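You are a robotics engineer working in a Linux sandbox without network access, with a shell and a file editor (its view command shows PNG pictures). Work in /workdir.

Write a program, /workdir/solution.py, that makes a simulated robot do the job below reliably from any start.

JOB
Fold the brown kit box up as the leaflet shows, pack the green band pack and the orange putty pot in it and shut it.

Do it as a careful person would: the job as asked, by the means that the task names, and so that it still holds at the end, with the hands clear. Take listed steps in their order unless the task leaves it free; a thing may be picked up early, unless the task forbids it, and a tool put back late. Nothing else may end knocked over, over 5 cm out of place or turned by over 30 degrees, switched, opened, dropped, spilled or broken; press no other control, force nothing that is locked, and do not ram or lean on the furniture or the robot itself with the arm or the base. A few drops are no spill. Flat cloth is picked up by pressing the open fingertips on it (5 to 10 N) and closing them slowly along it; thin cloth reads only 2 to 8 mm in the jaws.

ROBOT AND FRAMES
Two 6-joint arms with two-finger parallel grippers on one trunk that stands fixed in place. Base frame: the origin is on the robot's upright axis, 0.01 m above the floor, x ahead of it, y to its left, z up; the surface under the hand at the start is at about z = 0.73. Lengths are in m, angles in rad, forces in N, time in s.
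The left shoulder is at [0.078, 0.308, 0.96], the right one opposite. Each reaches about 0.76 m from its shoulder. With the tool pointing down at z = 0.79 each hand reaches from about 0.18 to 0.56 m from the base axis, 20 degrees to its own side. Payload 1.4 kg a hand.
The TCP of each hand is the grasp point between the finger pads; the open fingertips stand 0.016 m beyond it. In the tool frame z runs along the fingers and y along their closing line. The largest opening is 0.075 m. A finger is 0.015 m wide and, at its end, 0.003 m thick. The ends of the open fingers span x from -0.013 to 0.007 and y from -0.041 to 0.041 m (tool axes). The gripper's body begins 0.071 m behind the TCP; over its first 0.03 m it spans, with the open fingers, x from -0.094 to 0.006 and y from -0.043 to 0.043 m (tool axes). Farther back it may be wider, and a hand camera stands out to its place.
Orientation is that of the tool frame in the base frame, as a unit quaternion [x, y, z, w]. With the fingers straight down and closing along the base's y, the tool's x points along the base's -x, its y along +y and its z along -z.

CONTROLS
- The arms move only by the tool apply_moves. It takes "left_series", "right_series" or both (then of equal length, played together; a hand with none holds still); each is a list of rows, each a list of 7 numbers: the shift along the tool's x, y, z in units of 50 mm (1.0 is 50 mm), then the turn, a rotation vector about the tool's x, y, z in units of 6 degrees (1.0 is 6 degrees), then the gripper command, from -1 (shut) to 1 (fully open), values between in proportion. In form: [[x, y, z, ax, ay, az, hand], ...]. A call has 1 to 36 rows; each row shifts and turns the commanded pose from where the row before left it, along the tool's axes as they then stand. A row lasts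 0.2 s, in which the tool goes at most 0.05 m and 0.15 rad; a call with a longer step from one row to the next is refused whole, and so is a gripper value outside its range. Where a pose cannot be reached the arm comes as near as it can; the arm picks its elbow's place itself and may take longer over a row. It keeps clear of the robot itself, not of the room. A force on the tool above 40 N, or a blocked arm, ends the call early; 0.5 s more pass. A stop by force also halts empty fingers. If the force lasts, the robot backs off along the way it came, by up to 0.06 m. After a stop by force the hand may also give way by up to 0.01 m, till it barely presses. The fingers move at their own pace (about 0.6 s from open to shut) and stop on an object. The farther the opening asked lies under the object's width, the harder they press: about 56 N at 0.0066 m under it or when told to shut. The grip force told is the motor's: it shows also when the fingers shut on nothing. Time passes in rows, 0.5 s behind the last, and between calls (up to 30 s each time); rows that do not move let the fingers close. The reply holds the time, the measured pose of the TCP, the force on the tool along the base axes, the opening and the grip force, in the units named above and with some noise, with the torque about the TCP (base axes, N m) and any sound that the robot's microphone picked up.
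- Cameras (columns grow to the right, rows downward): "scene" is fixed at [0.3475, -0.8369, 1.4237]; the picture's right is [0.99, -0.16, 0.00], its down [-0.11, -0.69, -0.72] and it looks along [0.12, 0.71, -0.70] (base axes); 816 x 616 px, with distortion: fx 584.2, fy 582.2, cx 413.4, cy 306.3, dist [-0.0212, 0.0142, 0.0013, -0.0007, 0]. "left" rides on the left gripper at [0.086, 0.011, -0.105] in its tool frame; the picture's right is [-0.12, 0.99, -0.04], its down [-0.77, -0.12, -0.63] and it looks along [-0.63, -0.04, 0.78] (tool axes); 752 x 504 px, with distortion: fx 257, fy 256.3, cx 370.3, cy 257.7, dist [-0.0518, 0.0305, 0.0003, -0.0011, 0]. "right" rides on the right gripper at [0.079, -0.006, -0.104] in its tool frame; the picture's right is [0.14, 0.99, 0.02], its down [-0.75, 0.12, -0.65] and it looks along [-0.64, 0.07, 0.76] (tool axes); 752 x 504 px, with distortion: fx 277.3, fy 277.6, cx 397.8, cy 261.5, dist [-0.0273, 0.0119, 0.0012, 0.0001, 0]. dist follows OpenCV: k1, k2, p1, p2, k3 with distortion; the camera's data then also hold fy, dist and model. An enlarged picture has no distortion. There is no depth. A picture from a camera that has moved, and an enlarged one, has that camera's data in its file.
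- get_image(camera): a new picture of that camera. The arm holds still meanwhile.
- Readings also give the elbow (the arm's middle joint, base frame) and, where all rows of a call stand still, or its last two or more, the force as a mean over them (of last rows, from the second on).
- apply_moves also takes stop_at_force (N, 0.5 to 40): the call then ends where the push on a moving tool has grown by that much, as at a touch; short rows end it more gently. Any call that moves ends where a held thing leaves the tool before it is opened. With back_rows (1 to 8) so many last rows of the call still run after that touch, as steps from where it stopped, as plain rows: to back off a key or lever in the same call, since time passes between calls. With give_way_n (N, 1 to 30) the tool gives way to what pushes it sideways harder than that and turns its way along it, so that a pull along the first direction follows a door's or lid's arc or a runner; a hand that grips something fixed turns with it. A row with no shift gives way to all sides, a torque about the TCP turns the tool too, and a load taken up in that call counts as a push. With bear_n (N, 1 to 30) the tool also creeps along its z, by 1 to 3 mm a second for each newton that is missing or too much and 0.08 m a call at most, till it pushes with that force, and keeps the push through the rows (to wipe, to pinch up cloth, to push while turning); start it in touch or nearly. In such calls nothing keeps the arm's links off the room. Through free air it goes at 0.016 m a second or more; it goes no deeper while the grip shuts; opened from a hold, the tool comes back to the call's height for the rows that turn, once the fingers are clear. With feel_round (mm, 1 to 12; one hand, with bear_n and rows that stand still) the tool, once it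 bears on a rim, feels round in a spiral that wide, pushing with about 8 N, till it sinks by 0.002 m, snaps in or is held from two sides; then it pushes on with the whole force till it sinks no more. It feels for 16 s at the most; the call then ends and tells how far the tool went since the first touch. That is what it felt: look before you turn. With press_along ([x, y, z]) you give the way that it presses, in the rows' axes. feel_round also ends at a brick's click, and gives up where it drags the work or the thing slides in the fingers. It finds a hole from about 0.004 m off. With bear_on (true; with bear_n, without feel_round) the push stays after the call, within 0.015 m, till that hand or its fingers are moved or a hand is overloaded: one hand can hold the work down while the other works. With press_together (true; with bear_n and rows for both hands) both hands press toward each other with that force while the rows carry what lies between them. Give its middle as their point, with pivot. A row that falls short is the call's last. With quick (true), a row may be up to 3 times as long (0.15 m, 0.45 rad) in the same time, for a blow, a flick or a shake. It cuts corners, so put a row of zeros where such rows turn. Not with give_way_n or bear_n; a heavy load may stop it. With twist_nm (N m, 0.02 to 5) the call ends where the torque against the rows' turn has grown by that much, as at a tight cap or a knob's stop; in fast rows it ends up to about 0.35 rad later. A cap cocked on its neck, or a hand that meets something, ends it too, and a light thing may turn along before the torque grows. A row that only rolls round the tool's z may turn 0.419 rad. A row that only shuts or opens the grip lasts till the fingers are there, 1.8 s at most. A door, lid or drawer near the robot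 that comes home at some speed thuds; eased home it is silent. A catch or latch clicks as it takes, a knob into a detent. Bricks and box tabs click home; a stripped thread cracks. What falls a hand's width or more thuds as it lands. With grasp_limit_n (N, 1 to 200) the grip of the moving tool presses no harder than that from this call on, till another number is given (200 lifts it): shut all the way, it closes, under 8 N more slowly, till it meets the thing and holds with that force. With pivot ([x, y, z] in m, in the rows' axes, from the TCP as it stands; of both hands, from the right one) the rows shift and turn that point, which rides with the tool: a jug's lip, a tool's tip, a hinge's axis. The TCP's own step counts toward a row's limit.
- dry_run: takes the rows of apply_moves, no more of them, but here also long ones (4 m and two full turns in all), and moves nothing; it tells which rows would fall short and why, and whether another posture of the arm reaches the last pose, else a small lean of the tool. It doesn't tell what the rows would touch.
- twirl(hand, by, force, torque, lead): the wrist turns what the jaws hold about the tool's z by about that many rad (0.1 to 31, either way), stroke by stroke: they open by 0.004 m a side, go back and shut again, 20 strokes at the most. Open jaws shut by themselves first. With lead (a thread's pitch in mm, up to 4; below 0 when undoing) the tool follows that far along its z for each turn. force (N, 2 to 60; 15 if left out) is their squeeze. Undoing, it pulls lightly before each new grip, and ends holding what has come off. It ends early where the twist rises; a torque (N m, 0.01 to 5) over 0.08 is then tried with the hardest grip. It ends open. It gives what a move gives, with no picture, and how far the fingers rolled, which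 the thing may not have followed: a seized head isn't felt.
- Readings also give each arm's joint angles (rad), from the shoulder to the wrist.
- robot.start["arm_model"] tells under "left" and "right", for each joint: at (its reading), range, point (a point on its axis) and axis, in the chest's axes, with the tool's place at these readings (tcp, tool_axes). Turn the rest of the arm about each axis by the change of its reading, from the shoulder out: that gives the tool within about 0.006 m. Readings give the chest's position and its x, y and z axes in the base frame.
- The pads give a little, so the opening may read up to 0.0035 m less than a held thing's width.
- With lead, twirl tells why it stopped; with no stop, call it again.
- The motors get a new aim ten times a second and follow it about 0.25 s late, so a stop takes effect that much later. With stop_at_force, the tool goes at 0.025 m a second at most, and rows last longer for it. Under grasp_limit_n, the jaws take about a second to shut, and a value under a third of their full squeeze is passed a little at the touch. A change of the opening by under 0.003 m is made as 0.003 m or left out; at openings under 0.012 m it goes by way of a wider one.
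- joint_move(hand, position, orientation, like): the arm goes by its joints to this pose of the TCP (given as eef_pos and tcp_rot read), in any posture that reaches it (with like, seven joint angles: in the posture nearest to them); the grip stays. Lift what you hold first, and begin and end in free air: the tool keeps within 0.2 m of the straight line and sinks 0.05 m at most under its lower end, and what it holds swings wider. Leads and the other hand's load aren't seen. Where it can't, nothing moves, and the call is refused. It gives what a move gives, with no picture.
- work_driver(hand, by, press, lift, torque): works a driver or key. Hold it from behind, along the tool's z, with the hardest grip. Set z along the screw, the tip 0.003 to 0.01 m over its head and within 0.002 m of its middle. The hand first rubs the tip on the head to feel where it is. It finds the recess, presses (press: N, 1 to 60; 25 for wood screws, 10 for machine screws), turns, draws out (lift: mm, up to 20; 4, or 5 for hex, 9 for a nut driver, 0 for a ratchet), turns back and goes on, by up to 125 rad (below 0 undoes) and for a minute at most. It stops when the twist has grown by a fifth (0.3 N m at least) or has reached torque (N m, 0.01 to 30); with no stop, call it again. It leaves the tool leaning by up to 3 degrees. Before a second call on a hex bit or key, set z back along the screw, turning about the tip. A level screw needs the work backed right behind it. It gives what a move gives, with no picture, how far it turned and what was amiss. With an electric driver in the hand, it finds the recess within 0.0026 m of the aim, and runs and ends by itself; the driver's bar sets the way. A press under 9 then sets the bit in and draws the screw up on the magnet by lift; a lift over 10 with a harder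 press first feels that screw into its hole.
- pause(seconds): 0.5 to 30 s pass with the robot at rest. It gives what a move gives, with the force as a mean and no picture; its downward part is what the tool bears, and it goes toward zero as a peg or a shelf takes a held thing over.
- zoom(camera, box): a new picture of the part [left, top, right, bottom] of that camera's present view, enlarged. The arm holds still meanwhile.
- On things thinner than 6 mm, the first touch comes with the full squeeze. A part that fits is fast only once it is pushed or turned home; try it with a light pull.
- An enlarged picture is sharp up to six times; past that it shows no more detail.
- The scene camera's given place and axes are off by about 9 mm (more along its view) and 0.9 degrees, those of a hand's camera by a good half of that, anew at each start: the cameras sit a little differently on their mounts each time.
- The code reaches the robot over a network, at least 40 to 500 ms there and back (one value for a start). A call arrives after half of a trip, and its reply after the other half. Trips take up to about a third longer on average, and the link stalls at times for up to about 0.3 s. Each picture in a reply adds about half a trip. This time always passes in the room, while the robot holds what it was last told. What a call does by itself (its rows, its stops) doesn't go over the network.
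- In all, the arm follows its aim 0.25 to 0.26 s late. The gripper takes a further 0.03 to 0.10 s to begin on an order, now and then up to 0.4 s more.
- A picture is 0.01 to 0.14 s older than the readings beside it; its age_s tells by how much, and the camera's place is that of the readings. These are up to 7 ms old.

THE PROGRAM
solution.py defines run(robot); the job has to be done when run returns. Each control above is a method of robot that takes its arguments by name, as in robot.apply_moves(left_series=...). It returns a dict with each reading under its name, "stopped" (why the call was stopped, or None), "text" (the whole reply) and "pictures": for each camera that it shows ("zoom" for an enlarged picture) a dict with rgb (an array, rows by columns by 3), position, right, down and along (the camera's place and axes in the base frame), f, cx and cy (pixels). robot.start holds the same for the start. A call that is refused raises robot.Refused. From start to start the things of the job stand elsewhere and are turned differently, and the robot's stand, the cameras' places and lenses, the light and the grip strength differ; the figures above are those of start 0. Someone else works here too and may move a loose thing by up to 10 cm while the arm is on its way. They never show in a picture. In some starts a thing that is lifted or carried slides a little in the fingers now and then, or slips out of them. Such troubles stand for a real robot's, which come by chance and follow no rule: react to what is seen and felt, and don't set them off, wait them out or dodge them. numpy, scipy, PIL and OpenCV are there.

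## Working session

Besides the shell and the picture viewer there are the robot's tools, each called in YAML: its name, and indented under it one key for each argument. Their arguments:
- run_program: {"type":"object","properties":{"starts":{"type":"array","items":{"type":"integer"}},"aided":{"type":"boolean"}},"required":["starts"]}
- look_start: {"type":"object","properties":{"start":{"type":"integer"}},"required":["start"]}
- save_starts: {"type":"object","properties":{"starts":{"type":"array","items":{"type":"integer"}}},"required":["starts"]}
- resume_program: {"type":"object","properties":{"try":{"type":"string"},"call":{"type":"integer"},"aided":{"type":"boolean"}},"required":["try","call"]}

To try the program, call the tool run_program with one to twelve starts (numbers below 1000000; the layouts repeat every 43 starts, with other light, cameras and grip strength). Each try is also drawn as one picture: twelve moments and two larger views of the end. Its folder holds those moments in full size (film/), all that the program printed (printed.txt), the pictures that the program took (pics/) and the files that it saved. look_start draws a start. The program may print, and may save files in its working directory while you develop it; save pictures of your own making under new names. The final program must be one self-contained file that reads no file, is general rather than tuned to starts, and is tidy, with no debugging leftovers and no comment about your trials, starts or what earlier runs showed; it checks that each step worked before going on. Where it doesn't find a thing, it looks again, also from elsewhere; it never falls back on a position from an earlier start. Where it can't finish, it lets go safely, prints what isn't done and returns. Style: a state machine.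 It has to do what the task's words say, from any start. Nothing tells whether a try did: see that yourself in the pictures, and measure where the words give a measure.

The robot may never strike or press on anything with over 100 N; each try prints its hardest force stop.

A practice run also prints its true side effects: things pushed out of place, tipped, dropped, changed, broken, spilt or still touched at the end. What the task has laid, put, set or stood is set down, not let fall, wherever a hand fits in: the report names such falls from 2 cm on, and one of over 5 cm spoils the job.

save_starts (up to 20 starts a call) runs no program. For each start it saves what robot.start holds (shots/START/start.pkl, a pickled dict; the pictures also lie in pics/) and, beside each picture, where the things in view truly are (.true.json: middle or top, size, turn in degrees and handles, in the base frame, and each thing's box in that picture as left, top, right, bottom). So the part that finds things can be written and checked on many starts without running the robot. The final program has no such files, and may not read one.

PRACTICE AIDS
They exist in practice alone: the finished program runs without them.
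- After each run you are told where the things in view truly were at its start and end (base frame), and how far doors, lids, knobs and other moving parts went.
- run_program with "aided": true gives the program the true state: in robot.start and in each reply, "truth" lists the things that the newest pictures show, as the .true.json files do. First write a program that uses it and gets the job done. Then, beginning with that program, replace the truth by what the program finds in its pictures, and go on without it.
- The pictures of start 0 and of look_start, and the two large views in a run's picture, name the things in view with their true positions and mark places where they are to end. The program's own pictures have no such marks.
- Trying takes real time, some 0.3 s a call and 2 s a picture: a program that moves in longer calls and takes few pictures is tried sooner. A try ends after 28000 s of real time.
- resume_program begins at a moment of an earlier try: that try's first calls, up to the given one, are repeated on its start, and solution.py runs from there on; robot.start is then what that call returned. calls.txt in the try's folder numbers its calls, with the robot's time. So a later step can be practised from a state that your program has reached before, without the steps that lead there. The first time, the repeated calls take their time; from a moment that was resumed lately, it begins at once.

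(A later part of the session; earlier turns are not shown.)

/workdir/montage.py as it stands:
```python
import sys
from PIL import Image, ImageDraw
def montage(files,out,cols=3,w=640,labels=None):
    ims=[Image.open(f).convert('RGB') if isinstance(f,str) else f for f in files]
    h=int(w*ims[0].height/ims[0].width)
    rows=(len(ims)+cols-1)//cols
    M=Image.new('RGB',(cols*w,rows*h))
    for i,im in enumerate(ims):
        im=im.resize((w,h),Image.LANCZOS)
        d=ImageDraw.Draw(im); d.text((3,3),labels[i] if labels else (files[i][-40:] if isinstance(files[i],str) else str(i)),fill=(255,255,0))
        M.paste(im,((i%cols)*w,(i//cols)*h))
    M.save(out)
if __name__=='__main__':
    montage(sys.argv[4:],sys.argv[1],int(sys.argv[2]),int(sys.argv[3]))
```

```bash
cd /workdir && cat src/h_skills.py
```

```text
# ----------------------------------------------------------------------------
# Handling card
# ----------------------------------------------------------------------------

PITCH = (-38, 38)
SIGNS = (1, -1)
ON_FLOOR = (-65, 65), (-65, 65)
ON_LID = (-65, 65), (-230, -160)
ANYWHERE = (-76, 76), (-200, 170)
ELASTIC = 11.5
EARS_BENT_BACK = -12
ANY_COVER = {"back": (8, 22, 36, 50, 64, 78, 89), "lid": (16, 31, 46, 61, 76, 90)}
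ROLLING = [(74, 40, 15), (84, 48, 20), (88, 50, 42), (88, 45, 82), (90, 55, 125)]
UNROLLED = {"front": (13, 27, 41, 54), "rim": (24,), "inner": (15, 35, 55, 73)}
LET_GO = {"front": (27, 41, 54, 88), "rim": (35, 75), "inner": (20, 45, 68, 104)}


def off_line(stroke, hold):
    """The cost of the turning moment that a stroke's first push has about the holding fingers."""
    return abs((hold.spot - stroke.base.spot(0, stroke.along)) @ stroke.base.axis) * 0.025 * stroke.pushes


class Hands(Rig):
    """The ways in which the robot handles the box."""

    keep = 0.64

    def __init__(self, robot):
        super().__init__(robot)
        self.rehearsed = []

    def choose(self, *search):
        if self.rehearsed:
            log('planned', *self.rehearsed[0])
            return self.rehearsed.pop(0)
        room, plans = roomiest(*search)
        if room < TIGHT:
            raise NoRoom("the hands have no room for the next step")
        return plans

    def families(self, kind, given, choices, bounds, boxes=None):
        """The families of plans of a kind: one for each combination of the choices."""
        boxes = [self.belief.box] if boxes is None else boxes

        @functools.lru_cache
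        def spaces(hand, touching):
            return [self.space(hand, touching, True, box) for box in boxes]

        def stands(plan):
            return ((space, *stand) for space in spaces(plan.hand, plan.touching) for stand in plan.stands(space.box))

        return [(functools.partial(kind, *given, *choice), bounds, stands) for choice in itertools.product(*choices)]

    def holds(self, area, force, folds, kind=Hold):
        """The ways to hold the box down within an area, given in mm, among them the present hold."""
        area, found = np.array(area) * MM, []
        for hand in HANDS:
            way = area.mean(1) - apply(inverse(self.belief.box), SHOULDER[hand])[:2]
            bearing = bearing_of(way)
            lean = -unit(way) * np.interp(np.linalg.norm(way), (0.42, 0.65), (0, 30))
            bounds = [*area, (bearing - 120, bearing + 120), *((mid - 35, mid + 35) for mid in lean)]
            found += self.families(kind, (hand, force, folds), [], bounds)
        if self.hold and (np.abs(self.hold.spot[:2] - area.mean(1)) < np.ptp(area, axis=1) / 2 + MM).all():
            self.hold.cost, self.hold.force, self.hold.folds = 0, force, folds
            found += self.families(lambda: self.hold, (), [], [])
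        return found

    def home_in(self, hand, place):
        """Brings a hand to a place that is given relative to the box, and looks till it is there."""
        for _ in range(3):
            pose, gap = place(self.belief.box)
            self.travel(hand, pose, gap)
            self.look(hand)
            if np.linalg.norm(apply(place(self.belief.box)[0], TIP) - apply(pose, TIP)) < 6 * MM:
                return
        raise Trouble("the hand does not find its place over the box")

    def take_places(self, strokes, area, force, folds=()):
        """Chooses a stroke, holds the box down for it and brings the other hand over its start."""
        stroke, hold = self.choose(strokes, self.holds(area, force, folds), off_line)
        if hold is not self.hold:
            self.lift_off()
            self.hold_down(hold)
        self.home_in(stroke.hand, stroke.hover)
        return stroke

    def hold_down(self, hold):
        hand = hold.hand
        self.park(OTHER[hand])
        self.home_in(hand, hold.hover)
        self.land(hand, self.belief.box @ hold.local)
        self.felt_height(hand, hold.tip, hold.height, 11 * MM)
        self.hold, hold.pose = hold, self.belief.box @ hold.local
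        self.move(hand, [self.brace(0 * Z)], 0.01)
        self.where(hand)
        self.belief.loosen_box(3 * MM, 1)

    def brace(self, push):
        """The holding hand's command against a push that is given in the box's frame."""
        hold = self.hold
        force = -0.7 * self.belief.box[:3, :3] @ (push * [1, 1, 0]) - hold.force * Z
        return pressing(hold.hand, hold.pose, force, hold.tip)

    def lift_off(self):
        if self.hold:
            hold, self.hold = self.hold, None
            pose = self.pose(hold.hand)
            self.move(hold.hand, [pose, hold.gap, hold.gap, shifted(pose, (hold.rise + 0.01) * Z)], 0.015)
            self.belief.loosen_box(4 * MM, 1.5)

    def lower(self, stroke):
        """Brings the fingers down beside the card."""
        hand, box = stroke.hand, self.belief.box
        trim = self.settle(hand, stroke.hover(box)[0])
        self.move(hand, [shifted(stroke.hover(box, up)[0], trim) for up in (0.03, 0)], 0.015, stop_at_force=GUARD)
        log('lowered', round(self.lag(hand)[2] * 1000))
        if self.lag(hand)[2] > 10 * MM:
            raise Trouble("the fingers came down on the card")

    def work(self, stroke, stages, step=0.012):
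        """Runs a stroke through these angles and forces, with the holding hand bracing against it."""
        box, rows = self.belief.box, []
        for angle, force in stages:
            rows.append({stroke.hand: stroke.command(box, angle, force),
                         self.hold.hand: self.brace(stroke.station(angle)[3] * force)})
        self.move_together(rows, step)

    def drive(self, stroke, angle, goal, force):
        """Takes a stroke on to the goal, pushing harder as long as the finger falls behind."""
        hand, most = stroke.hand, 2.5 * force + 1
        for _ in range(int((goal - angle) / 6) + 6):
            aim = min(angle + 16, goal)
            self.work(stroke, [((angle + aim) / 2, force), (aim, force)])
            angle, miss = stroke.progress(self.belief.box, self.pose(hand), self.gap(hand), aim)
            log('drive', round(aim), round(angle), round(force, 1), round(miss * 1000))
            ang(self,hand)
            if angle > goal - 3 or miss > 0.4 * stroke.radius:
                break
            force = np.clip(force + 150 * stroke.radius * np.radians(aim - angle), 0, most)
        return min(angle, goal), force

    def ease_off(self, stroke, angle, force, rest):
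        """Lets the crease set, follows the card back to where it rests, and lifts the hand."""
        self.call("pause", seconds=4)
        self.where(stroke.hand)
        ang(self,stroke.hand)
        self.work(stroke, [(angle + (rest - angle) * share, min(force, 3) * (1 - share))
                           for share in np.linspace(0.1, 1, 7)], 0.02)
        self.move(stroke.hand, [stroke.clear(self.belief.box, rest, 10 * MM, up) for up in (0, stroke.lift)], 0.02)
        self.belief.loosen_box(4 * MM, 2)

    def rests(self, peaks):
        """Where creases come to rest after being folded to these angles."""
        return {name: max(angle - ELASTIC, 0) * self.keep for name, angle in peaks.items()}

    def pushes(self, kind, stages, hinges, keys, depth=0.0):
        panel = PANELS[hinges[-1]]
        edge = [(p - panel.hinge) @ panel.axis for p in panel.outline
                if (p - panel.hinge) @ panel.outward > panel.length - MM]
        along = (-0.015, 0.015) if hinges == FRONT else (min(edge) + 18 * MM, max(edge) - 18 * MM)
        return self.families(kind, (stages, hinges, keys, depth), [HANDS, SIGNS], [PITCH, along, (0.055 if hinges == LID else AJAR, OPEN)])

    def prise(self, hinges, keys, spots, force, peak=42):
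        stages = [(angle, force) for angle in np.linspace(0, peak, 7)]
        stroke = self.take_places(self.pushes(Prise, stages[::6], hinges, keys), spots, 18 if hinges == LID else 24)
        hand, belief = stroke.hand, self.belief
        self.land(hand, stroke.hover(belief.box, 0)[0])
        tip = stroke.tip(stroke.gap)
        self.felt_height(hand, tip, -HALF_CARD)
        inward = -stroke.base.outward
        for back, push in ((7 * MM, 0), (2 * MM, 1.5), (-PLAY, 3), (-PLAY, 6), (-PLAY, force + 1)):
            pose = stroke.clear(belief.box, 0, back)[0]
            self.move_together([{hand: pressing(hand, pose, belief.box[:3, :3] @ (push * inward - 0.6 * force * Z), tip),
                                 OTHER[hand]: self.brace(push * inward)}], 0.01)
        self.where(hand)
        self.expected = stroke.angles(peak * 0.36)
        self.work(stroke, stages[:3], 0.008)
        self.work(stroke, stages[3:], 0.02)
        reached, _ = stroke.progress(belief.box, self.pose(hand), self.gap(hand), peak + 36)
        self.expected = self.rests(stroke.angles(reached))
        self.ease_off(stroke, *stages[-1], peak * 0.36)
        self.look(hand)

    def push(self, hinges, keys, spots, peak, force=7.5):
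        belief = self.belief
        start = sum(belief.angles[name] for name in hinges)
        panel = PANELS[hinges[-1]]
        depth = apply(panel_frame(hinges[-1], belief.angles), panel.spot(panel.length))[2] - 2 * MM
        stages = [(start, force), (max(start, 90), 4), (peak, 4)]
        stroke = self.take_places(self.pushes(Push, stages, hinges, keys, depth), spots, 24)
        self.lower(stroke)
        self.expected = self.rests(stroke.angles(peak))
        self.expected.update({name: EARS_BENT_BACK for name in stroke.touching if name.endswith(" ear")})
        if start < 60:
            self.work(stroke, [(angle, np.interp(angle, (25, 60), (force, force * 0.6)))
                               for angle in np.linspace(start, 60, 8)])
        self.where(stroke.hand)
        ang(self,stroke.hand)
        angle, force = self.drive(stroke, max(start, 60), peak, force * 0.45)
        self.ease_off(stroke, angle, force, sum(self.rests(stroke.angles(angle)).values()))
        self.look(stroke.hand)
        return angle

    def tuck(self, ear, spots, peak):
        belief, side = self.belief, PANELS[ear].parent
        start = belief.angles[ear]
        stages = [(start, 1), (max(start, 45), 2), (95, 1.5), (peak, 1.5)]
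        strokes = self.families(Tuck, (stages, ear, belief.angles[side]), [HANDS],
                                [(-30, 25), (-9, -2), (-20, 30), (AJAR, OPEN)])
        stroke = self.take_places(strokes, spots, 18)
        self.lower(stroke)
        self.expected = {ear: ANY_ANGLE}
        if start < 50:
            self.work(stroke, [(angle, 1.5) for angle in np.linspace(start, 50, 8)], 0.012)
        self.where(stroke.hand)
        ang(self,stroke.hand)
        angle, force = self.drive(stroke, max(start, 50), peak, 1.2)
        self.ease_off(stroke, angle, force, self.rests({ear: angle})[ear])
        belief.expect(side, min(belief.angles[side], 81), 6)
        self.look(*HANDS)
        return angle

    def roll(self, spots):
        """Rolls the inner wall over the ears, and keeps it there till its tabs have clicked."""
        belief = self.belief
        clasp, chock = self.choose(
            self.families(Clasp, ("left",), [SIGNS], [(-20, 20), (-0.025, 0.025)]),
            self.families(Chock, ("right", 15), [], [(-0.065, 0.065), (-180, 180), (-35, 35), (-45, -10)]))
        now = np.array([belief.angles[name] for name in FRONT])
        taut = np.minimum(now / self.keep + ELASTIC, ROLLING[-1])
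        keys = [now, taut] + [np.maximum(taut, key) for key in ROLLING if (key > taut).any()]
        given = [(sum(now), 1), (150, 3), (185, 3), (270, 0)], keys, clasp.hand, clasp.flip, clasp.pitch, clasp.along
        stroke = self.take_places(self.families(Roll, given, [], [(-16, -8)]), spots, 18)
        self.lower(stroke)
        before = belief.angles
        try:
            self.roll_over(stroke, sum(now), np.clip(sum(taut), 150, 185))
            self.move_together([{clasp.hand: (clasp.pose(belief.box), 0.012), chock.hand: self.brace(0 * Z)}],
                               0.008, grasp_limit_n=35)
            self.pinch(clasp)
            self.clinch(clasp, chock)
        finally:
            for name in ROLLED:
                belief.expect(name, before[name], 4)
            self.note_tabs()
        self.look(*HANDS)

    def note_tabs(self):
        """After a click the front of the box is finished; without one the wall may have sprung open."""
        self.expected = {} if self.clicked else LET_GO
        if self.clicked:
            self.locked = tuple(ROLLED)
            for name in ROLLED:
                self.belief.expect(name, {"rim": 81, "inner": 99}.get(name, 89.5), 0.5)

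    def roll_over(self, stroke, start, taut):
        """Takes the inner wall down between the sides; where it jams on the ears, it eases off and tries harder."""
        hand, box = stroke.hand, self.belief.box
        self.work(stroke, [(angle, np.interp(angle, (start, taut), (1, 3))) for angle in np.linspace(start, taut, 9)])
        self.where(hand)
        fine(self,hand,*ROLLED)
        for most in (14, 18, 22, 25):
            angle, force = taut, 3.5
            while angle < 240 and force < most:
                aim = angle + 12
                self.work(stroke, [(aim, force)], 0.008)
                angle, miss = stroke.progress(box, shifted(self.pose(hand), 0.35 * MM * force * Z), self.gap(hand), aim)
                log('drive', round(aim), round(angle), round(force, 1), round(miss * 1000))
                ang(self,hand)
                if miss > 16 * MM:
                    raise Trouble("the finger has slipped off the inner wall")
                force = max(force + 0.3 * (aim - angle - 3), 1)
            fine(self,hand,*ROLLED)
            if angle >= 240:
                return
            self.work(stroke, [(angle, 3), (170, 1), (155, 0), (155, 0)], 0.008)
            self.where(hand)
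            taut = 150
        raise Trouble("the inner wall jams")

    def unroll(self, spots):
        """Opens a half-rolled wall, which would drag the ears along if it were raised as it is."""
        now = [self.belief.angles[name] for name in FRONT]
        stroke = self.take_places(self.families(Unroll, (now,), [HANDS, SIGNS], [PITCH, (-0.015, 0.015)]), spots, 20)
        self.lower(stroke)
        self.expected = UNROLLED
        self.work(stroke, stroke.stages)
        self.call("pause", seconds=4)
        fine(self,stroke.hand,*ROLLED)
        self.move(stroke.hand, [stroke.clear(self.belief.box, 4, -0.02, up) for up in (0.025, 0.08)], 0.015)
        self.belief.loosen_box(4 * MM, 2)
        self.look(stroke.hand)

    def pinch(self, clasp):
        hand = clasp.hand
        for name, value in ROLLED.items():
            self.belief.expect(name, value, 2)
        self.move(hand, [SHUT, SHUT, SHUT], grasp_limit_n=35)
        self.where(hand)
        fine(self,hand,*ROLLED)
        if not 4 * MM < self.gap(hand) < 21 * MM or np.linalg.norm(self.lag(hand)) > 18 * MM:
            raise Trouble("the jaws do not hold the rolled wall")

    def bear_down(self, hand, pose, forces):
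        self.move(hand, [pressing(hand, shifted(pose, -0.2 * MM * force * Z), -force * Z) for force in forces], 0.008)

    def come_over(self, plan):
        """Brings a hand over its place while the other one hides much of the box."""
        self.travel(plan.hand, *plan.hover(self.belief.box))
        with contextlib.suppress(Unseen):
            self.look(plan.hand)

    def presses(self, hands):
        return self.families(Press, (), [hands], [(-0.06, 0.06), (-180, 180), (-30, 30), (-10, 20)])

    def wedge(self, chock, push, down, others=()):
        """Pushes at the foot of the inner wall: from the floor, or without a downward force from just above it."""
        hand, box = chock.hand, self.belief.box
        ahead = min(apply(inverse(box) @ self.pose(hand), chock.tip)[1] - chock.spot[1], 16 * MM) + 2 * MM
        pose = box @ shifted(chock.local, (0, ahead, 0 if down else 7 * MM))
        self.move_together([{hand: pressing(hand, pose, push * box[:3, 1] - down * Z, chock.tip), **dict(others)}], 0.008)

    def seat(self, clasp, chock):
        """Pushes the foot of the inner wall home against the pinching hand, and treads on the floor behind it."""
        hand, pose = clasp.hand, self.pose(clasp.hand)
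        foot = apply(inverse(pose) @ self.belief.box, chock.spot)

        def shove(push, down=0):
            self.wedge(chock, push, down, {hand: pressing(hand, pose, -push * self.belief.box[:3, 1], foot)})
            self.where(*HANDS)

        for push in (2, 5, 8, 11, 14, 6, 14):
            shove(push)
            if push >= 8 and self.gap(hand) < 10.3 * MM:
                break
        fine(self,hand,*FRONT)
        for push, down in ((6, 0), (6, 5), (6, chock.force), (3, chock.force)):
            shove(push, down)
        self.move(hand, [pose, 0.013, 0.013, clasp.gap, clasp.gap, shifted(pose, 0.055 * Z)], 0.02)
        self.belief.loosen_box(4 * MM, 2)

    def clinch(self, clasp, chock):
        """One hand keeps the foot of the inner wall in while the other presses the tabs into their slots."""
        belief, hand, other = self.belief, clasp.hand, chock.hand
        self.lift_off()
        self.come_over(chock)
        self.land(other, belief.box @ chock.local)
        for again in range(3):
            if again:
                self.come_over(clasp)
                self.move(hand, [clasp.hover(belief.box, up) for up in (0.04, 0)], 0.01)
                self.pinch(clasp)
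            self.seat(clasp, chock)
            press, _ = self.choose(self.presses([hand] * 2), self.families(Still, (other, self.pose(other)), [], []))
            self.come_over(press)
            fine(self,hand,*FRONT)
            pose = self.land(hand, belief.box @ press.local)
            self.bear_down(hand, pose, (6, 12, 20, press.force))
            self.where(hand, other)
            fine(self,hand,*FRONT)
            for push, down in ((6, 1), (9, 0), (9, 5), (1, 5), (5, chock.force)):
                if not self.clicked:
                    self.wedge(chock, push, down)
                    fine(self,hand,*FRONT)
            self.move(hand, [pose, press.hover(belief.box)], 0.012)
            belief.loosen_box(5 * MM, 2)
            if self.clicked:
                break
        self.move(other, [self.pose(other), shifted(chock.hover(belief.box)[0], -8 * MM * belief.box[:3, 1])], 0.008)

    def press_home(self):
        """Presses on a rolled wall whose tabs stand in their slots but have not clicked."""
        press, = self.choose(self.presses(HANDS))
        hand, belief = press.hand, self.belief
        self.lift_off()
        self.park(OTHER[hand])
        self.home_in(hand, press.hover)
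        pose = self.land(hand, belief.box @ press.local)
        try:
            self.bear_down(hand, pose, (6, 12, 20, press.force, 15, press.force + 2))
            self.move(hand, [pose, press.hover(belief.box)], 0.012)
        finally:
            self.note_tabs()
        self.look(hand)

    def pokes(self, keys, hand, gap=SHUT):
        return self.families(Poke, (keys, gap, hand), [(-1, -1)], [PITCH, (-0.03, 0.03), (-0.7, 0.7)])

    def follow(self, poke, first, last, step=0.015):
        self.move(poke.hand, [poke.command(self.belief.box, *stage) for stage in poke.leg(first, last)], step)

    def raise_back(self):
        """Swings the lid up from under its edge, slides down behind it and pushes the back wall upright."""
        belief = self.belief
        now = *_, flap = [belief.angles[name] for name in COVER]
        _, y, z = apply(panel_frame("lid", belief.angles), PANELS["flap"].hinge) / MM
        lean = np.interp(sum(now), (65, 95), (-46, -32))
        keys = [("floor", y - 32, -max(z - 18, 12), now, lean + 7, 0), ("lid", 140, 17, now, lean, 1.5),
                ("lid", 134, 10, (4, 30, flap), lean - 2, 1), ("lid", 131, 0, (14, 34, flap), -50, 0.6),
                ("lid", 131, 0, (19, 37, flap), -62, 0.4), ("lid", 30, 0, (22, 46, flap), -62, 0.5),
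                ("lid", 8, 0, (55, 32, flap), -58, 1), ("back", 44, 0, (72, 28, flap), -50, 1.5),
                ("back", 44, -4, (91, 28, flap), -35, 3), ("back", 50, 0, (55, 25, flap), -55, 0),
                ("floor", -200, -65, (45, 22, flap), -45, 0)]
        poke, clamp = self.choose(self.pokes(keys, "right"), self.families(
            Clamp, ({"back": 91, "lid": 29}, "left"), [SIGNS], [PITCH, (-0.05, 0.05), (0, 30)]))
        self.lift_off()
        self.park("right")
        self.home_in("left", clamp.hover)
        clamp.pose = shifted(belief.box @ clamp.local, self.settle("left", clamp.hover(belief.box)[0]))
        self.move("left", [clamp.pose, SHUT, SHUT], 0.012, grasp_limit_n=8)
        self.hold = clamp
        self.home_in("right", poke.hover)
        self.lower(poke)
        self.expected = {"back": 42, "lid": 22}
        self.follow(poke, 0, 5)
        fine(self,'right',*COVER)
        self.follow(poke, 5, 8)
        self.call("pause", seconds=4)
        fine(self,'right',*COVER)
        self.follow(poke, 8, 10)
        self.lift_off()
        belief.loosen_box(8 * MM, 3)
        self.look("left", "right")

    def shut_lid(self):
        """One hand brings the lid over, with a finger behind the box; the other stops the box and bends the flap in."""
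        belief = self.belief
        now = *_, flap = [belief.angles[name] for name in COVER]
        over, bent, entered, caught = (90, 65, flap), (90, 65, 115), (90, 77, 107), (90, 85, 99)
        lean = np.clip(sum(now[:2]) - 118, -62, -36)
        back_keys = [("lid", 70, 25, now, lean, 0), ("lid", 70, 0, now, lean, 0.3),
                     ("lid", 60, 0, (86, max(now[1], 44), flap), -36, 1), ("lid", 56, 0, (90, 61, flap), -35, 1),
                     ("lid", 70, 0, over, -33, 0.8), ("lid", 70, 0, entered, -28, 2.5), ("lid", 70, 0, caught, -24, 4),
                     ("lid", 70, 0, (90, 91, 90), -20, 6), ("lid", 70, 60, (90, 90, 90), -20, 0)]
        front_keys = [("floor", 100, -44, now, 33, 0), ("floor", 86, -44, over, 35, 0), ("floor", 118, -65, over, 30, 0),
                      ("flap", 28, 15, over, 25, 0), ("flap", 28, 0, over, 25, 0.5), ("flap", 28, 0, bent, 30, 2.5),
                      ("flap", 23, 0, entered, 30, 2.5), ("flap", 6, 0, caught, 30, 1.5), ("flap", 0, 25, caught, 25, 0)]
        back, = self.choose(self.pokes(back_keys, "right", OPEN))
        front, = self.choose(self.pokes(front_keys, "left"))
        self.park("right")
        self.home_in("left", front.hover)
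        self.lower(front)
        self.follow(front, 0, 1)
        self.home_in("right", lambda box: back.hover(box, 0.012))
        aside = [front.clear(belief.box, 2, 0, up) for up in (0, 0.085)]
        try:
            self.follow(back, 0, 4)
            self.where(*HANDS)
            self.move("left", aside, 0.015)
            self.enter_flap(back, front, self.poise_lid(back, front))
            self.follow(back, 6, 7, 0.008)
            fine(self,'left',*COVER)
            self.follow(back, 7, 8, 0.01)
        finally:
            belief.loosen_box(8 * MM, 3)
            for name, angle in zip(COVER, (60, 45, flap)):
                belief.expect(name, angle, 5)
            self.move("left", aside[1:], 0.015)
            self.move("right", [back.clear(belief.box, number, 0, 0.02) for number in (3, 2, 0)], 0.015)

    def poise_lid(self, back, front):
        """Holds the lid at the height at which its flap clears the front wall; gives the shift that this takes."""
        belief, over, trim = self.belief, back.angles(4), 0 * Z
        for _ in range(4):
            for name, angle in over.items():
                belief.expect(name, angle, 2 if name == "back" else 5)
            belief.loosen_box(6 * MM, 2)
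            self.home_in("left", lambda box: front.clear(box, 3, 0, 0.035))
            short = sum(over[name] - belief.angles[name] for name in COVER[:2])
            if abs(short) < 2.5:
                return trim
            trim = np.clip(trim - np.radians(short) * 0.06 * Z, -0.02, 0.02)
            self.move("right", [shifted(back.command(belief.box, 4, 0.8)[0], trim)], 0.01)
        raise Trouble("the lid does not come to the right height")

    def enter_flap(self, back, front, trim):
        box = self.belief.box

        def backing(number, push):
            pose, _ = back.command(box, *back.leg(number, number)[0])
            return pressing("right", shifted(pose, trim), 0.7 * push * box[:3, 1])

        for key in range(3, 8):
            self.move_together([{"left": front.command(box, number, force), "right": backing(np.clip(number - 1, 4, 6), force)}
                                for number, force in front.leg(key, key + 1)], 0.008)
            self.where(*HANDS)
            fine(self,'left',*COVER)

    def grips(self, walls, stand):
        return self.families(Grip, (self.belief.angles,), [walls, HANDS, SIGNS], [(-48, 48), (-0.055, 0.055)],
                             [self.belief.box, self.belief.box_at(stand)])

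    def grip_wall(self, grip):
        self.lift_off()
        self.park(OTHER[grip.hand])
        self.home_in(grip.hand, grip.hover)
        box = self.belief.box
        self.move(grip.hand, [grip.hover(box, 0.04), grip.hover(box, 0), (grip.pose(box), SHUT), SHUT], 0.015, grasp_limit_n=30)
        self.where(grip.hand)

    def slide(self, grip, stand):
        box, goal = self.belief.box, self.belief.box_at(stand)
        self.move(grip.hand, [grip.pose(blend(box, goal, share), 0, 2 * MM) for share in np.linspace(0, 1, 6)], 0.012)
        self.where(*HANDS)
        goal = shifted(goal, self.lag(grip.hand) * [1, 1, 0])
        self.move(grip.hand, [grip.pose(goal), grip.hover(goal, 0), AJAR, grip.hover(goal, 0.06)], 0.012)
        self.belief.expect_box(*goal[:2, 3], stand[2], 6 * MM, 3)
        if self.belief.angles[grip.wall] < 82:
            self.expected = {grip.wall: 84}

    def shift(self, walls, stand):
        """Slides the box to another stand by one of its upright walls."""
        grip, = self.choose(self.grips(walls, stand))
        self.grip_wall(grip)
        self.slide(grip, stand)
        self.look(grip.hand, "scene")

    def draw_out(self, walls, covered, stand):
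        """Draws the blank from under a cloth that lies on these points, while the other hand keeps the cloth in place."""
        belief, way = self.belief, self.belief.box[:3, 1]
        x, y, _ = apply(inverse(belief.box), covered).T
        spot = np.clip(x[y >= np.median(y)].mean(), -0.06, 0.06), y.max() + 8 * MM
        pins = self.families(Pin, (spot, np.ptp(y) + 20 * MM), [], [(60, 120), (-5, 5), (15, 40)])
        pin, grip = self.choose(pins, self.grips(walls, stand))
        hand = pin.hand
        self.grip_wall(grip)
        self.home_in(hand, pin.hover)
        start = shifted(self.land(hand, belief.box @ pin.local), 2 * MM * Z)
        end = shifted(start, -pin.length * way)
        pinning = pressing(hand, shifted(end, -4 * MM * Z), -pin.force * Z)
        self.move(hand, [start, end, SHUT, SHUT, pinning], 0.006, grasp_limit_n=30)
        self.where(hand)
        fine(self,hand,'flap')
        self.slide(grip, stand)
        fine(self,hand,'flap')
        self.move(hand, [end, pin.gap, pin.gap, pin.gap, *(shifted(start, up * Z) for up in (5 * MM, 0.08))], 0.012)
        self.look(grip.hand, "scene")

    def viewpoint(self, hand, target, turn, sway, height):
        peer, = self.choose(self.families(Peer, (hand, target, turn, sway, height), [], [(-0.05, 0.2), (5, 38), (0, 0.08)]))
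        return peer.pose

    def calibrate(self, hand):
        self.park(OTHER[hand])
        views = []
        for spot, turn, sway, height in (((0, 0, 0), 70, 15, 0.16), ((0.04, 0, 0), 0, 0, 0.19),
                                         ((0.06, 0.04, 0), -70, -15, 0.1)):
            self.travel(hand, self.viewpoint(hand, apply(self.belief.box, spot), turn, sway, height), OPEN)
            views.append(self.picture(hand))
        find_fingertips(self.belief, hand, views)
        for view in views:
            self.take_in([view], {})
        return views
```

```bash
cd /workdir && W=220 ./B 090:57 709 790; ls runs/090_start57/ runs/090_start57/film | head -60
```

```text
#709 item green 0.83 [417 -98 737] 111 [410 -84 746] 110.0 0 CK
#709 roomiest 19.2 1 Grip right far at0 f-1 p1 g0
#711 fit r 0.61 7 -5 3 -1 rim=81/76 inner=99/103
#716 fit rs 0.75 4 -4 3 0 rim=81/76 inner=99/103
#716 Poke right lid at4 f-1 p14 s0.0 g75
#716 Poke left lid at0 f-1 p2 s-0.0 g0
#720 fit l 0.79 4 -3 3 0 rim=81/76 inner=99/103
#727 fit r 0.85 18 -7 2 -2 rim=81/76 inner=99/103
#729 fit r 0.82 20 -8 2 -3 rim=81/76 inner=99/103
#733 fit l 0.79 6 -4 2 -1 rim=81/76 inner=99/103 flap=75/70
#735 fit l 0.81 6 -4 2 0 rim=81/76 inner=99/103 flap=74/70
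#737 A back=90 lid=61 flap=85
#739 A back=87 lid=66 flap=127
#741 A back=91 lid=73 flap=123
#743 A back=91 lid=82 flap=115
#745 A back=90 lid=85 flap=102
#747 A back=91 lid=85 flap=102 CK750
#759 TEXT None ["right hand out of reach, approached as far as the arm can: row 28 (row 28: the arm would meet the robot's body; short by 0.015 m and 0.0 rad)"]
#759 TROUBLE a move was cut short
#769 fit slr 0.89 9 -4 1 0 rim=81/76 inner=99/103 back=88/88 lid=88/88 flap=76/91
#778 fit slr 0.88 8 -3 1 0 rim=81/76 inner=99/103 back=88/88 lid=88/88 flap=76/91 CK

runs/090_start57/:
calls.txt
ck022.pkl
ck050.pkl
ck068.pkl
ck099.pkl
ck137.pkl
ck153.pkl
ck176.pkl
ck216.pkl
ck258.pkl
ck295.pkl
ck324.pkl
ck339.pkl
ck347.pkl
ck375.pkl
ck407.pkl
ck469.pkl
ck510.pkl
ck529.pkl
ck557.pkl
ck574.pkl
ck592.pkl
ck608.pkl
ck649.pkl
ck672.pkl
ck684.pkl
ck702.pkl
ck709.pkl
ck750.pkl
ck778.pkl
film
film.png
fit010.pkl
fit018.pkl
fit019.pkl
fit025.pkl
fit034.pkl
fit050.pkl
fit052.pkl
fit068.pkl
fit073.pkl
fit081.pkl
fit099.pkl
fit103.pkl
fit108.pkl
fit112.pkl
fit122.pkl
fit137.pkl
fit139.pkl
fit153.pkl
fit155.pkl
fit176.pkl
fit182.pkl
fit187.pkl
fit191.pkl
fit200.pkl
fit216.pkl
fit222.pkl
fit227.pkl
```

```bash
cd /workdir && ls runs/090_start57/pics | tail -24; tail -60 runs/090_start57/log.txt | cut -c1-260
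```

```text
800_left.json
800_left.png
802_left.json
802_left.png
804_left.json
804_left.png
806_left.json
806_left.png
812_zoom.json
812_zoom.png
815_left.json
815_left.png
821_zoom.json
821_zoom.png
825_left.json
825_left.png
829_right.json
829_right.png
831_zoom.json
831_zoom.png
834_left.json
834_left.png
838_right.json
838_right.png
#702 CK pack t1518
#702 roomiest 6.8 3 Put right 31,5 y-73 l20 r0 [25.1 14.4  7.5]
#704 in hand 0.99 [-0.3  0.9 -1.9] [-0.  -0.1  0.8]
#704 fit r 0.75 [ 386. -102.] 2 d [ 5. -4.  3.] -1  rim=81/76 inner=99/103
#707 t1530.9 right tip [29.7  9.   7.8] lag [-1.2 -1.6  0.9] F [-1.1 -0.8  4.2] gap 44.9 11.6 tilt [-5.6 18.5]
#709 item green 0.83 [417. -98. 737.] 111 [410. -84. 746.] 110.0 0
#709 CK shut t1534
#709 stand [ 385. -159.    3.] 2.3 0
#709 stand [ 385. -159.   -7.] -0.2 0
#709 stand [ 385. -159.   13.] 0.9 0
#709 stand [ 400. -159.    4.] 0.8 1
#709 stand [ 360. -158.    3.] -2.1 0
#709 stand [ 385. -194.    3.] -2.6 0
#709 stand [ 385. -124.    3.] -10.1 0
#709 stand [ 360. -158.  -15.] -13.6 0
#709 stand [ 396. -162.   21.] -6.4 1
#709 roomiest 19.2 1 Grip right far at0 f-1 p1 g0
#711 fit r 0.61 [ 388. -103.] 2 d [ 7. -5.  3.] -1  rim=81/76 inner=99/103
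#712 t1574.5 right tip [93.8 -1.  25.3] lag [ 2.2 -0.4 -0.7] F [-7.5 -4.2  0.5] gap 2.3 32.0 tilt [ 0.  -0.7]
#713 t1576.6 left tip [-99.8 584.1 251.3] lag [0.7 2.8 4.1] F [2.9 2.6 2.1] gap 32.0 0.1 tilt [-9.7 -8.2]
#713 t1576.6 right tip [ 85.7 -53.1  24. ] lag [-1.6  1.3 -4.2] F [ 6.6  3.3 -2.6] gap 2.3 31.4 tilt [ 0.6 -1. ]
#716 fit rs 0.75 [ 380. -156.] 3 d [ 4. -4.  3.] 0  rim=81/76 inner=99/103
#716 planned Poke right lid at4 f-1 p14 s0.0 g75
#716 planned Poke left lid at0 f-1 p2 s-0.0 g0
#720 fit l 0.79 [ 380. -155.] 3 d [ 4. -3.  3.] 0  rim=81/76 inner=99/103
#723 lowered 2
#727 fit r 0.85 [ 394. -159.] 1 d [18. -7.  2.] -2  rim=81/76 inner=99/103
#729 fit r 0.82 [ 396. -160.] 0 d [20. -8.  2.] -3  rim=81/76 inner=99/103
#730 t1622.0 left tip [-19.8  94.2  40.1] lag [-0.4  3.9  0.3] F [-4.9  3.2  1.5] gap 0.0 46.3 tilt [-3.9 31.9]
#730 t1622.0 right tip [  1.9 -53.2  63.1] lag [-1.4 -2.4 -2.2] F [ 3.2 -4.   0.3] gap 74.9 0.1 tilt [-13.6 -29.9]
#733 fit l 0.79 [ 384. -148.] 4 d [ 6. -4.  2.] -1  rim=81/76 inner=99/103 flap=75/70
#735 fit l 0.81 [ 384. -148.] 5 d [ 6. -4.  2.] 0  rim=81/76 inner=99/103 flap=74/70
#736 t1631.5 left tip [ -3.2  82.7 102. ] lag [-3.9  5.1  0.7] F [-3.9  5.8  0.5] gap 0.0 46.3 tilt [-1.5 23.6]
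#736 t1631.5 right tip [  8.9 -52.7  64.7] lag [ 6.1 -2.9 -1.2] F [-0.1 -0.6  1. ] gap 74.9 0.1 tilt [-14.8 -29.6]
#737 A back=90 lid=61 flap=85
#738 t1633.6 left tip [-1.5 61.5 91.5] lag [-4.8 14.7 -5.3] F [-0.3  4.   2.1] gap 0.0 46.4 tilt [-2.2 27.9]
#738 t1633.6 right tip [  8.  -52.   65.1] lag [ 6.2 -6.7 -3.1] F [ 1.2 -2.1  2.7] gap 74.9 0.0 tilt [-14.6 -30. ]
#739 A back=87 lid=66 flap=127
#740 t1635.8 left tip [-1.  69.3 66.2] lag [-4.5 14.1 -5.6] F [0.6 3.9 0.3] gap 0.0 45.5 tilt [-2.1 27.8]
#740 t1635.8 right tip [  7.4 -44.8  58.5] lag [ 7.  -0.5  3.4] F [ 0.  -7.2  8.4] gap 74.9 0.0 tilt [-14.2 -27.6]
#741 A back=91 lid=73 flap=123
#742 t1638.0 left tip [-2.2 77.9 56.6] lag [-4.6 13.8 -8.4] F [-4.5  8.6 -2.3] gap 0.0 46.0 tilt [-2.1 26.7]
#742 t1638.0 right tip [  7.  -43.9  52.3] lag [7.8 5.5 7.2] F [-1.8 -5.  12.5] gap 74.9 0.1 tilt [-14.2 -24.3]
#743 A back=91 lid=82 flap=115
#744 t1640.8 left tip [-0.5 97.2 64.1] lag [-0.7 -2.8 -0.2] F [ 4.9 -3.6 -2.5] gap 0.0 45.7 tilt [-2.4 24.6]
#744 t1640.8 right tip [  7.2 -44.8  49.7] lag [7.6 8.4 5.9] F [-2.6 -1.1  7.7] gap 74.9 0.1 tilt [-14.3 -23.6]
#745 A back=90 lid=85 flap=102
#747 A back=91 lid=85 flap=102
#750 CK check t1651
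#753 roomiest 9.8 13 Peer
#758 roomiest 10.7 19 Peer
#759 TEXT None ["right hand out of reach, approached as far as the arm can: row 28 (row 28: the arm would meet the robot's body; short by 0.015 m and 0.0 rad)"]
#759 TROUBLE a move was cut short
#762 roomiest 9.6 14 Peer
#767 roomiest 7.1 12 Peer
#769 fit slr 0.89 [ 384. -136.] 5 d [ 9. -4.  1.] 0  rim=81/76 inner=99/103 back=88/88 lid=88/88 flap=76/91
#771 roomiest 9.0 12 Peer
#776 roomiest 10.9 12 Peer
#778 fit slr 0.88 [ 383. -135.] 5 d [ 8. -3.  1.] 0  rim=81/76 inner=99/103 back=88/88 lid=88/88 flap=76/91
#778 CK None t1775
```

```bash
cd /workdir && cat src/g_strokes.py
```

```text
# ----------------------------------------------------------------------------
# Strokes: where a hand is, in the box's frame, at each angle of the panel that it folds
# ----------------------------------------------------------------------------

PLAY = 4 * MM
FINGER = 3 * MM
AJAR = 0.04
FRONT = ("front", "rim", "inner")
FRONT_EARS = ("near front ear", "far front ear")
ROLLED = {"front": 89, "rim": 57, "inner": 122, "near": 88, "far": 88, "near front ear": 90, "far front ear": 90}
COVER = ("back", "lid", "flap")
LID = ("lid",)


class Plan:
    """A way to use a hand: the panels that its fingers may touch, distances of its own to be kept,
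    and further poses and openings that the other hand must leave room for."""

    touching, spare, poses = (), (), ()


class Still(Plan):
    """A shut hand that stays where it is."""

    cost, spare = 0, [AMPLE]

    def __init__(self, hand, pose):
        self.hand, self.poses = hand, [(pose, SHUT)]

    def __repr__(self):
        return "Still"

    def stands(self, box):
        return []


class Hold(Plan):
    """Shut fingers that press flat card onto the table."""

    height, gap, rise = HALF_CARD, SHUT, 0.03

    def __init__(self, hand, force, folds, x, y, yaw, lean_x, lean_y):
        self.folds = folds
        rot = spin((-lean_y, lean_x, 0), 1) @ attitude(yaw)
        self.hand, self.force, self.spot, self.tip = hand, force, np.array([x, y, 0]), lowest_tip(rot)
        self.local = tip_pose(self.spot + self.height * Z, rot, self.tip)
        self.cost = (5 + (lean_x ** 2 + lean_y ** 2) / 160) * MM

    def __repr__(self):
        return f"Hold {self.hand} {(self.spot[:2]*1000).round()} lean {np.degrees(-self.local[:2,2]).round()} x {self.local[:2,0]}"

    def hover(self, box):
        return shifted(box @ self.local, self.rise * Z), self.gap

    def stands(self, box):
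        yield box @ self.local, self.gap, (), pressing(self.hand, box @ self.local, -self.force * Z, self.tip)
        yield *self.hover(box), ()
        if self.folds:
            yield box @ self.local, SHUT, self.folds


class Pin(Hold):
    """Parted fingers, leaning away from a cloth, slide off the flap, gather the cloth and press it onto the table."""

    gap, rise, touching = 0.06, 0.05, ("cloth",)

    def __init__(self, start, length, *attitude):
        super().__init__("right", 10, (), *start, *attitude)
        self.length = length

    def stands(self, box):
        return [*super().stands(box), (box @ shifted(self.local, -self.length * Y), self.gap, ())]


class Peer(Plan):
    """An open hand that shows its camera a target from above."""

    def __init__(self, hand, target, turn, sway, height, back, lean, higher):
        way = unit((target - SHOULDER[hand]) * [1, 1, 0])
        bearing = bearing_of(way)
        rot = spin(way, sway) @ attitude(bearing + turn, bearing + 180, lean)
        self.hand, self.pose = hand, tip_pose(target - way * back + (height + higher) * Z, rot)
        self.cost = (abs(back) + higher) / 10 + abs(lean) * 0.1 * MM

    def __repr__(self):
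        return "Peer"

    def stands(self, box):
        return [(self.pose, OPEN, ())]


class Stroke(Plan):
    """The jaws stand across the hinge of a base panel; the outer finger is the one beyond it."""

    radius = 38 * MM
    pushes = 0.0
    berth, lift = 8 * MM, 0.04

    def __init__(self, stages, base, hand, flip, pitch, along):
        self.stages, self.base, self.hand, self.flip, self.along = stages, PANELS[base], hand, flip, along
        across = flip * self.base.outward
        self.upright = spin(self.base.outward, pitch) @ np.array([np.cross(Z, across), across, -Z]).T
        self.cost = pitch ** 2 / 130 * MM + abs(along) * 0.03
        self.text = f"{type(self).__name__} {hand} {base} at{along*1000:.0f} f{flip:.0f} p{pitch:.0f}"

    def __repr__(self):
        return self.text + f" g{(getattr(self,'gap',0) or 0)*1000:.0f}"

    def attitude(self, lean):
        return spin(self.base.axis, lean) @ self.upright

    def outer_tip(self, gap):
        return lowest_tip(self.upright, self.flip * gap / 2)

    def inner_tip(self, gap):
        return self.outer_tip(-gap)

    def command(self, box, angle, force):
        """The pose and opening under which the working finger pushes with this force."""
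        point, rot, gap, way = self.station(angle)
        pose = box @ tip_pose(point + way * [1, 1, 0] * PLAY * min(force, 1), rot, self.tip(gap))
        return pressing(self.hand, pose, box[:3, :3] @ way * force, self.tip(gap)), gap

    def clear(self, box, angle, back, up=0.0):
        """The pose and opening with the working finger drawn back from the card."""
        point, rot, gap, way = self.station(angle)
        return box @ tip_pose(point - unit(way * [1, 1, 0]) * back + up * Z, rot, self.tip(gap)), gap

    def stands(self, box):
        for angle, force in self.stages:
            yield *self.clear(box, angle, 0), self.angles(angle), self.command(box, angle, force)[0]
        for stand in (self.hover(box, 0), self.hover(box)):
            yield *stand, self.angles(self.stages[0][0])

    def hover(self, box, up=0.035):
        return self.clear(box, self.stages[0][0], self.berth, up)

    def progress(self, box, pose, gap, near):
        tip, angles = apply(inverse(box) @ pose, self.tip(gap)), near + np.arange(-40, 21)
        misses = [np.linalg.norm(point + way * [1, 1, 0] * PLAY - tip)
                  for point, _, _, way in map(self.station, angles)]
        return angles[np.argmin(misses)], min(misses)


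class Push(Stroke):
    """The outer finger carries the edge of the last of some hinged panels up and over."""

    def __init__(self, stages, hinges, keys, depth, hand, flip, pitch, along, gap, lean=-7):
        super().__init__(stages, hinges[-1], hand, flip, pitch, along)
        self.lean, self.gap, self.hinges, self.depth = lean, gap, hinges, depth
        self.pushes = stages[0][1]
        self.keys, self.tip = np.array(keys, float), self.outer_tip
        self.touching = hinges + tuple(name for name in PANELS if name.endswith(" ear") and PANELS[name].parent in hinges)
        if hinges == LID:
            self.touching, self.berth, self.lift = COVER, 25 * MM, 0.1

    def angles(self, angle):
        return {name: np.interp(angle, self.keys.sum(1), key) for name, key in zip(self.hinges, self.keys.T)}

    def station(self, angle):
        pose, rot = panel_frame(self.hinges[-1], self.angles(angle)), self.attitude(self.lean)
        edge = apply(pose, self.base.spot(self.base.length, self.along, -HALF_CARD))
        depth = np.interp(angle, (60, 90), (min(self.depth, 14 * MM), 14 * MM))
        point = edge - depth * spin(self.base.axis, max(angle, 90 + self.lean)) @ self.base.outward
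        return point, rot, self.gap, spin(self.base.axis, max(angle, 90 - angle / 3)) @ Z


class Prise(Push):
    """The outer fingertip presses against the cut edge of flat card and lifts it by friction."""

    def station(self, angle):
        return *super().station(angle)[:3], spin(self.base.axis, 90 + max(angle - 16, -angle / 4)) @ Z


class Poke(Stroke):
    """The tips of shut fingers follow the outside of back wall, lid and flap; the keys' numbers stand for angles.

    A key is a panel, the tips' distances in mm from its hinge and off its outer face, the three
    angles, the hand's lean to the front and its force.
    """

    touching = COVER + FRONT

    def __init__(self, keys, gap, hand, flip, pitch, along, sway):
        super().__init__([(number, key[-1]) for number, key in enumerate(keys)], "lid", hand, flip, pitch, along)
        self.keys, self.gap, self.sway = keys, gap, sway
        self.cost += abs(along) * 0.3 + sway ** 2 * 10 * MM
        self.text += f' s{sway:.1f}'

    def tip(self, gap):
        return TIP - self.flip * gap / 2 * Y

    def between(self, number, column):
        first = min(int(number), len(self.keys) - 2)
        a, b = (np.array(column(key), float) for key in self.keys[first:first + 2])
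        return a + (b - a) * (number - first)

    def angles(self, number):
        return dict(zip(COVER, self.between(number, lambda key: key[3])))

    def station(self, number):
        def spot(key):
            pose = panel_frame(key[0], self.angles(number))
            point = apply(pose, PANELS[key[0]].spot(key[1] * MM, 0, -key[2] * MM - HALF_CARD - FINGER))
            return point + self.along * X, pose[:3, 2]

        point, way = self.between(number, spot)
        lean = self.between(number, lambda key: key[4])
        return point, self.attitude(lean) @ spin(Y, self.sway * (abs(lean) - 30)), self.gap, way

    def hover(self, box, up=0.035):
        return self.clear(box, 0, 0, up)

    def leg(self, first, last):
        """The stages from one key to another."""
        return [(number, self.between(number, lambda key: key[5])) for number in np.arange(first, last + 0.1, 0.25)]


class Tuck(Stroke):
    """The straight edge of the outer finger takes an ear round; it starts low, to spare the side."""

    radius = 42 * MM

    def __init__(self, stages, ear, side_angle, hand, pitch, lean, turn, gap):
        self.name, self.ear, self.side = ear, PANELS[ear], PANELS[ear].parent
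        flip = PANELS[self.side].axis @ self.ear.outward
        super().__init__(stages, self.side, hand, flip, flip * pitch, 0.0)
        self.touching, self.tip, self.side_angle = (ear, self.side), self.outer_tip, side_angle
        self.lean, self.gap, self.turned = lean, gap, spin(Z, -flip * turn) @ self.upright
        self.cost += abs(turn) * 0.2 * MM + (lean + 9) * MM + 0.3 * (gap - AJAR)
        self.text += f" t{turn:.0f} l{lean:.0f}"

    def angles(self, angle):
        rest = self.side_angle
        sides = rest, min(rest + 7, 96), min(rest + 5, 91.5), min(rest, 91.5)
        return {self.side: np.interp(angle, (0, 15, 60, 100), sides), self.name: angle}

    def station(self, angle):
        pose = panel_frame(self.name, self.angles(angle))
        way, outward = pose[:3, 2], pose[:3, :3] @ self.ear.outward
        rot = spin(self.base.axis, np.interp(angle, (110, 155), (self.lean, 9))) @ self.turned
        height = np.interp(angle, (20, 60, 125, 155), (20 * MM, 28 * MM, 18 * MM, 14 * MM))
        length = (0.048 - height) / -rot[2, 2]
        edge = np.array([(0.007, self.flip * back * (FINGER + 0.2 * up), TIP[2] - up)
                         for up in (length, 0) for back in (0, 1)])
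        edge = (edge - self.tip(0)) @ rot.T
        spot = apply(pose, self.ear.spot(self.radius, 0, -HALF_CARD) + 20 * MM * self.base.outward)
        point = np.linalg.solve([way, outward, Z], [way @ spot - (edge @ way).max(),
                                                    outward @ (spot - edge[0]), height])
        return point, rot, self.gap, way

    def hover(self, box, up=0.06):
        overhang = min(up, 0.035) / np.tan(np.radians(min(self.side_angle, 90)))
        return self.clear(box, self.stages[0][0], 11 * MM + overhang, up)


class Roll(Push):
    """The inner finger takes the inner wall over and down while the outer one backs the front wall."""

    def __init__(self, stages, keys, hand, flip, pitch, along, lean):
        super().__init__(stages, FRONT, keys, None, hand, flip, pitch, along, None, lean)
        self.tip, self.touching = self.inner_tip, FRONT + FRONT_EARS
        self.berth = np.interp(stages[0][0], (35, 75), (21, 8)) * MM

    def station(self, angle):
        pose = panel_frame("inner", self.angles(angle))
        lean = self.lean * np.interp(angle, (90, 150, 180, 235, 268), (0.5, 1, 1, 0.45, 0))
        across = spin(self.base.axis, lean) @ Y
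        radius = np.interp(angle, (100, 150, 215, 250), (29, 39, 39, 30)) * MM
        point = apply(pose, self.base.spot(radius, self.along, -HALF_CARD))
        point = point + across * np.interp(angle - lean, (150, 200), (FINGER, 0))
        wall = PANELS["front"].hinge[1] + HALF_CARD + np.interp(angle, (90, 150, 200, 250), (50 * MM, 25 * MM, 14 * MM, 3 * MM))
        wall = max(wall, apply(pose, self.base.hinge)[1] + 6 * MM)
        way = spin(self.base.axis, np.clip(min(self.angles(angle)["front"] + 100, 180), angle - 30, 1.5 * angle - 45)) @ Z
        return point, self.attitude(lean), np.clip((wall - point[1]) / across[1], 13 * MM, OPEN), way


class Unroll(Stroke):
    """Shut fingers push a half-rolled wall open by its edge and press it flat; the keys' numbers stand for angles."""

    touching, gap = FRONT + FRONT_EARS, SHUT

    def __init__(self, now, hand, flip, pitch, along):
        super().__init__(list(enumerate((1, 2, 3, 3, 7))), "inner", hand, flip, pitch, along)
        self.keys, self.tip = np.array([now, (now[0] / 2, *now[1:]), (0, *now[1:]), (0, 10, 40), (0, 0, 0)]), self.outer_tip

    def angles(self, number):
        return {name: np.interp(number, range(5), key) for name, key in zip(FRONT, self.keys.T)}

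    def station(self, number):
        edge = apply(panel_frame("inner", self.angles(number)), self.base.spot(self.base.length, self.along, HALF_CARD))
        way = spin(X, np.interp(number, (2, 3, 4), (0, -25, -90))) @ Y
        return edge - 14 * MM * np.cross(X, way) - 2 * FINGER * way[1] * Y, self.upright, SHUT, way


class Clasp(Stroke):
    """The jaws pinch the rolled wall together."""

    gap = 0.03

    def __init__(self, hand, flip, pitch, along):
        super().__init__((), "inner", hand, flip, pitch, along)
        self.touching, self.pitch = FRONT + FRONT_EARS, pitch

    def pose(self, box, up=0.0):
        return box @ tip_pose((self.along, 78 * MM, 32 * MM + up), self.attitude(-1))

    def hover(self, box, up=0.055):
        return self.pose(box, up), self.gap

    def stands(self, box):
        return [(self.pose(box, up), 0.02, ROLLED) for up in (0, 0.04)]


class Chock(Hold):
    """Shut fingers stand on the floor against the foot of the inner wall."""

    def __init__(self, hand, force, x, *attitude):
        super().__init__(hand, force, (), x, 0.06, *attitude)
        fingers = apply(self.local, hand_parts(SHUT)[:2])
        self.cost = self.cost / 3 + 3 * max(fingers[..., 1].max() - fingers[:, :4, 1].max(), 0)

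    def stands(self, box):
        return [(shifted(pose, -5 * MM * box[:3, 1]), gap, ROLLED, *commands) for pose, gap, _, *commands in super().stands(box)]


class Press(Hold):
    """The flat ends of shut fingers press on the ridge of the rolled wall."""

    height = 57.5 * MM

    def __init__(self, hand, x, *attitude):
        super().__init__(hand, 27, (), x, 0.075, *attitude)
        rot = self.local[:3, :3]
        self.touching, self.tip, self.local = FRONT + FRONT_EARS, TIP, tip_pose(self.spot + self.height * Z, rot)
        breadth = np.abs(rot[1, :2]) @ (11 * MM, 2 * FINGER)
        self.cost = self.cost / 2 + 4 * (12.6 * MM - breadth) + 0.1 * max(-rot[1, 2] - 0.09, 0)


class Grip(Stroke):
    """The jaws hold a wall upright by its faces."""

    def __init__(self, angles, wall, hand, flip, pitch, along):
        super().__init__((), wall, hand, flip, pitch, along)
        self.wall, self.touching, self.overhang = wall, (wall,), 30 * MM * np.cos(np.radians(angles[wall]))

    def pose(self, box, out=0.0, up=0.0):
        return box @ tip_pose(self.base.spot(out, self.along, 26 * MM + up), self.upright)

    def hover(self, box, up=0.045):
        return self.pose(box, self.overhang, up), AJAR

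    def stands(self, box):
        return [(*self.hover(box, up), ()) for up in (0, 0.045)]


class Clamp(Stroke):
    """The jaws hold the box by the top of its finished front wall, leaning away from the lid."""

    touching = FRONT + FRONT_EARS
    force, tip, gap, rise = 3, TIP, 0.032, 0.04

    def __init__(self, folds, hand, flip, pitch, along, lean):
        super().__init__((), "front", hand, flip, pitch, along)
        self.folds, self.spot = folds, np.array([along, 78 * MM, 42 * MM])
        self.local = tip_pose(self.spot, self.attitude(-lean))
        self.cost += lean * 0.3 * MM
        self.text += f" l{lean:.0f}"

    def hover(self, box):
        return shifted(box @ self.local, self.rise * Z), self.gap

    def stands(self, box):
        return [(box @ self.local, self.gap, self.folds), (*self.hover(box), ())]
```

```bash
cd /workdir && rm -f tmp/m.png; P=runs/090_start57/pics; python3 montage.py tmp/m.png 2 800 $P/831_zoom.png $P/834_left.png $P/838_right.png $P/806_left.png $P/804_left.png $P/802_left.png
```

```text
(no output)
```

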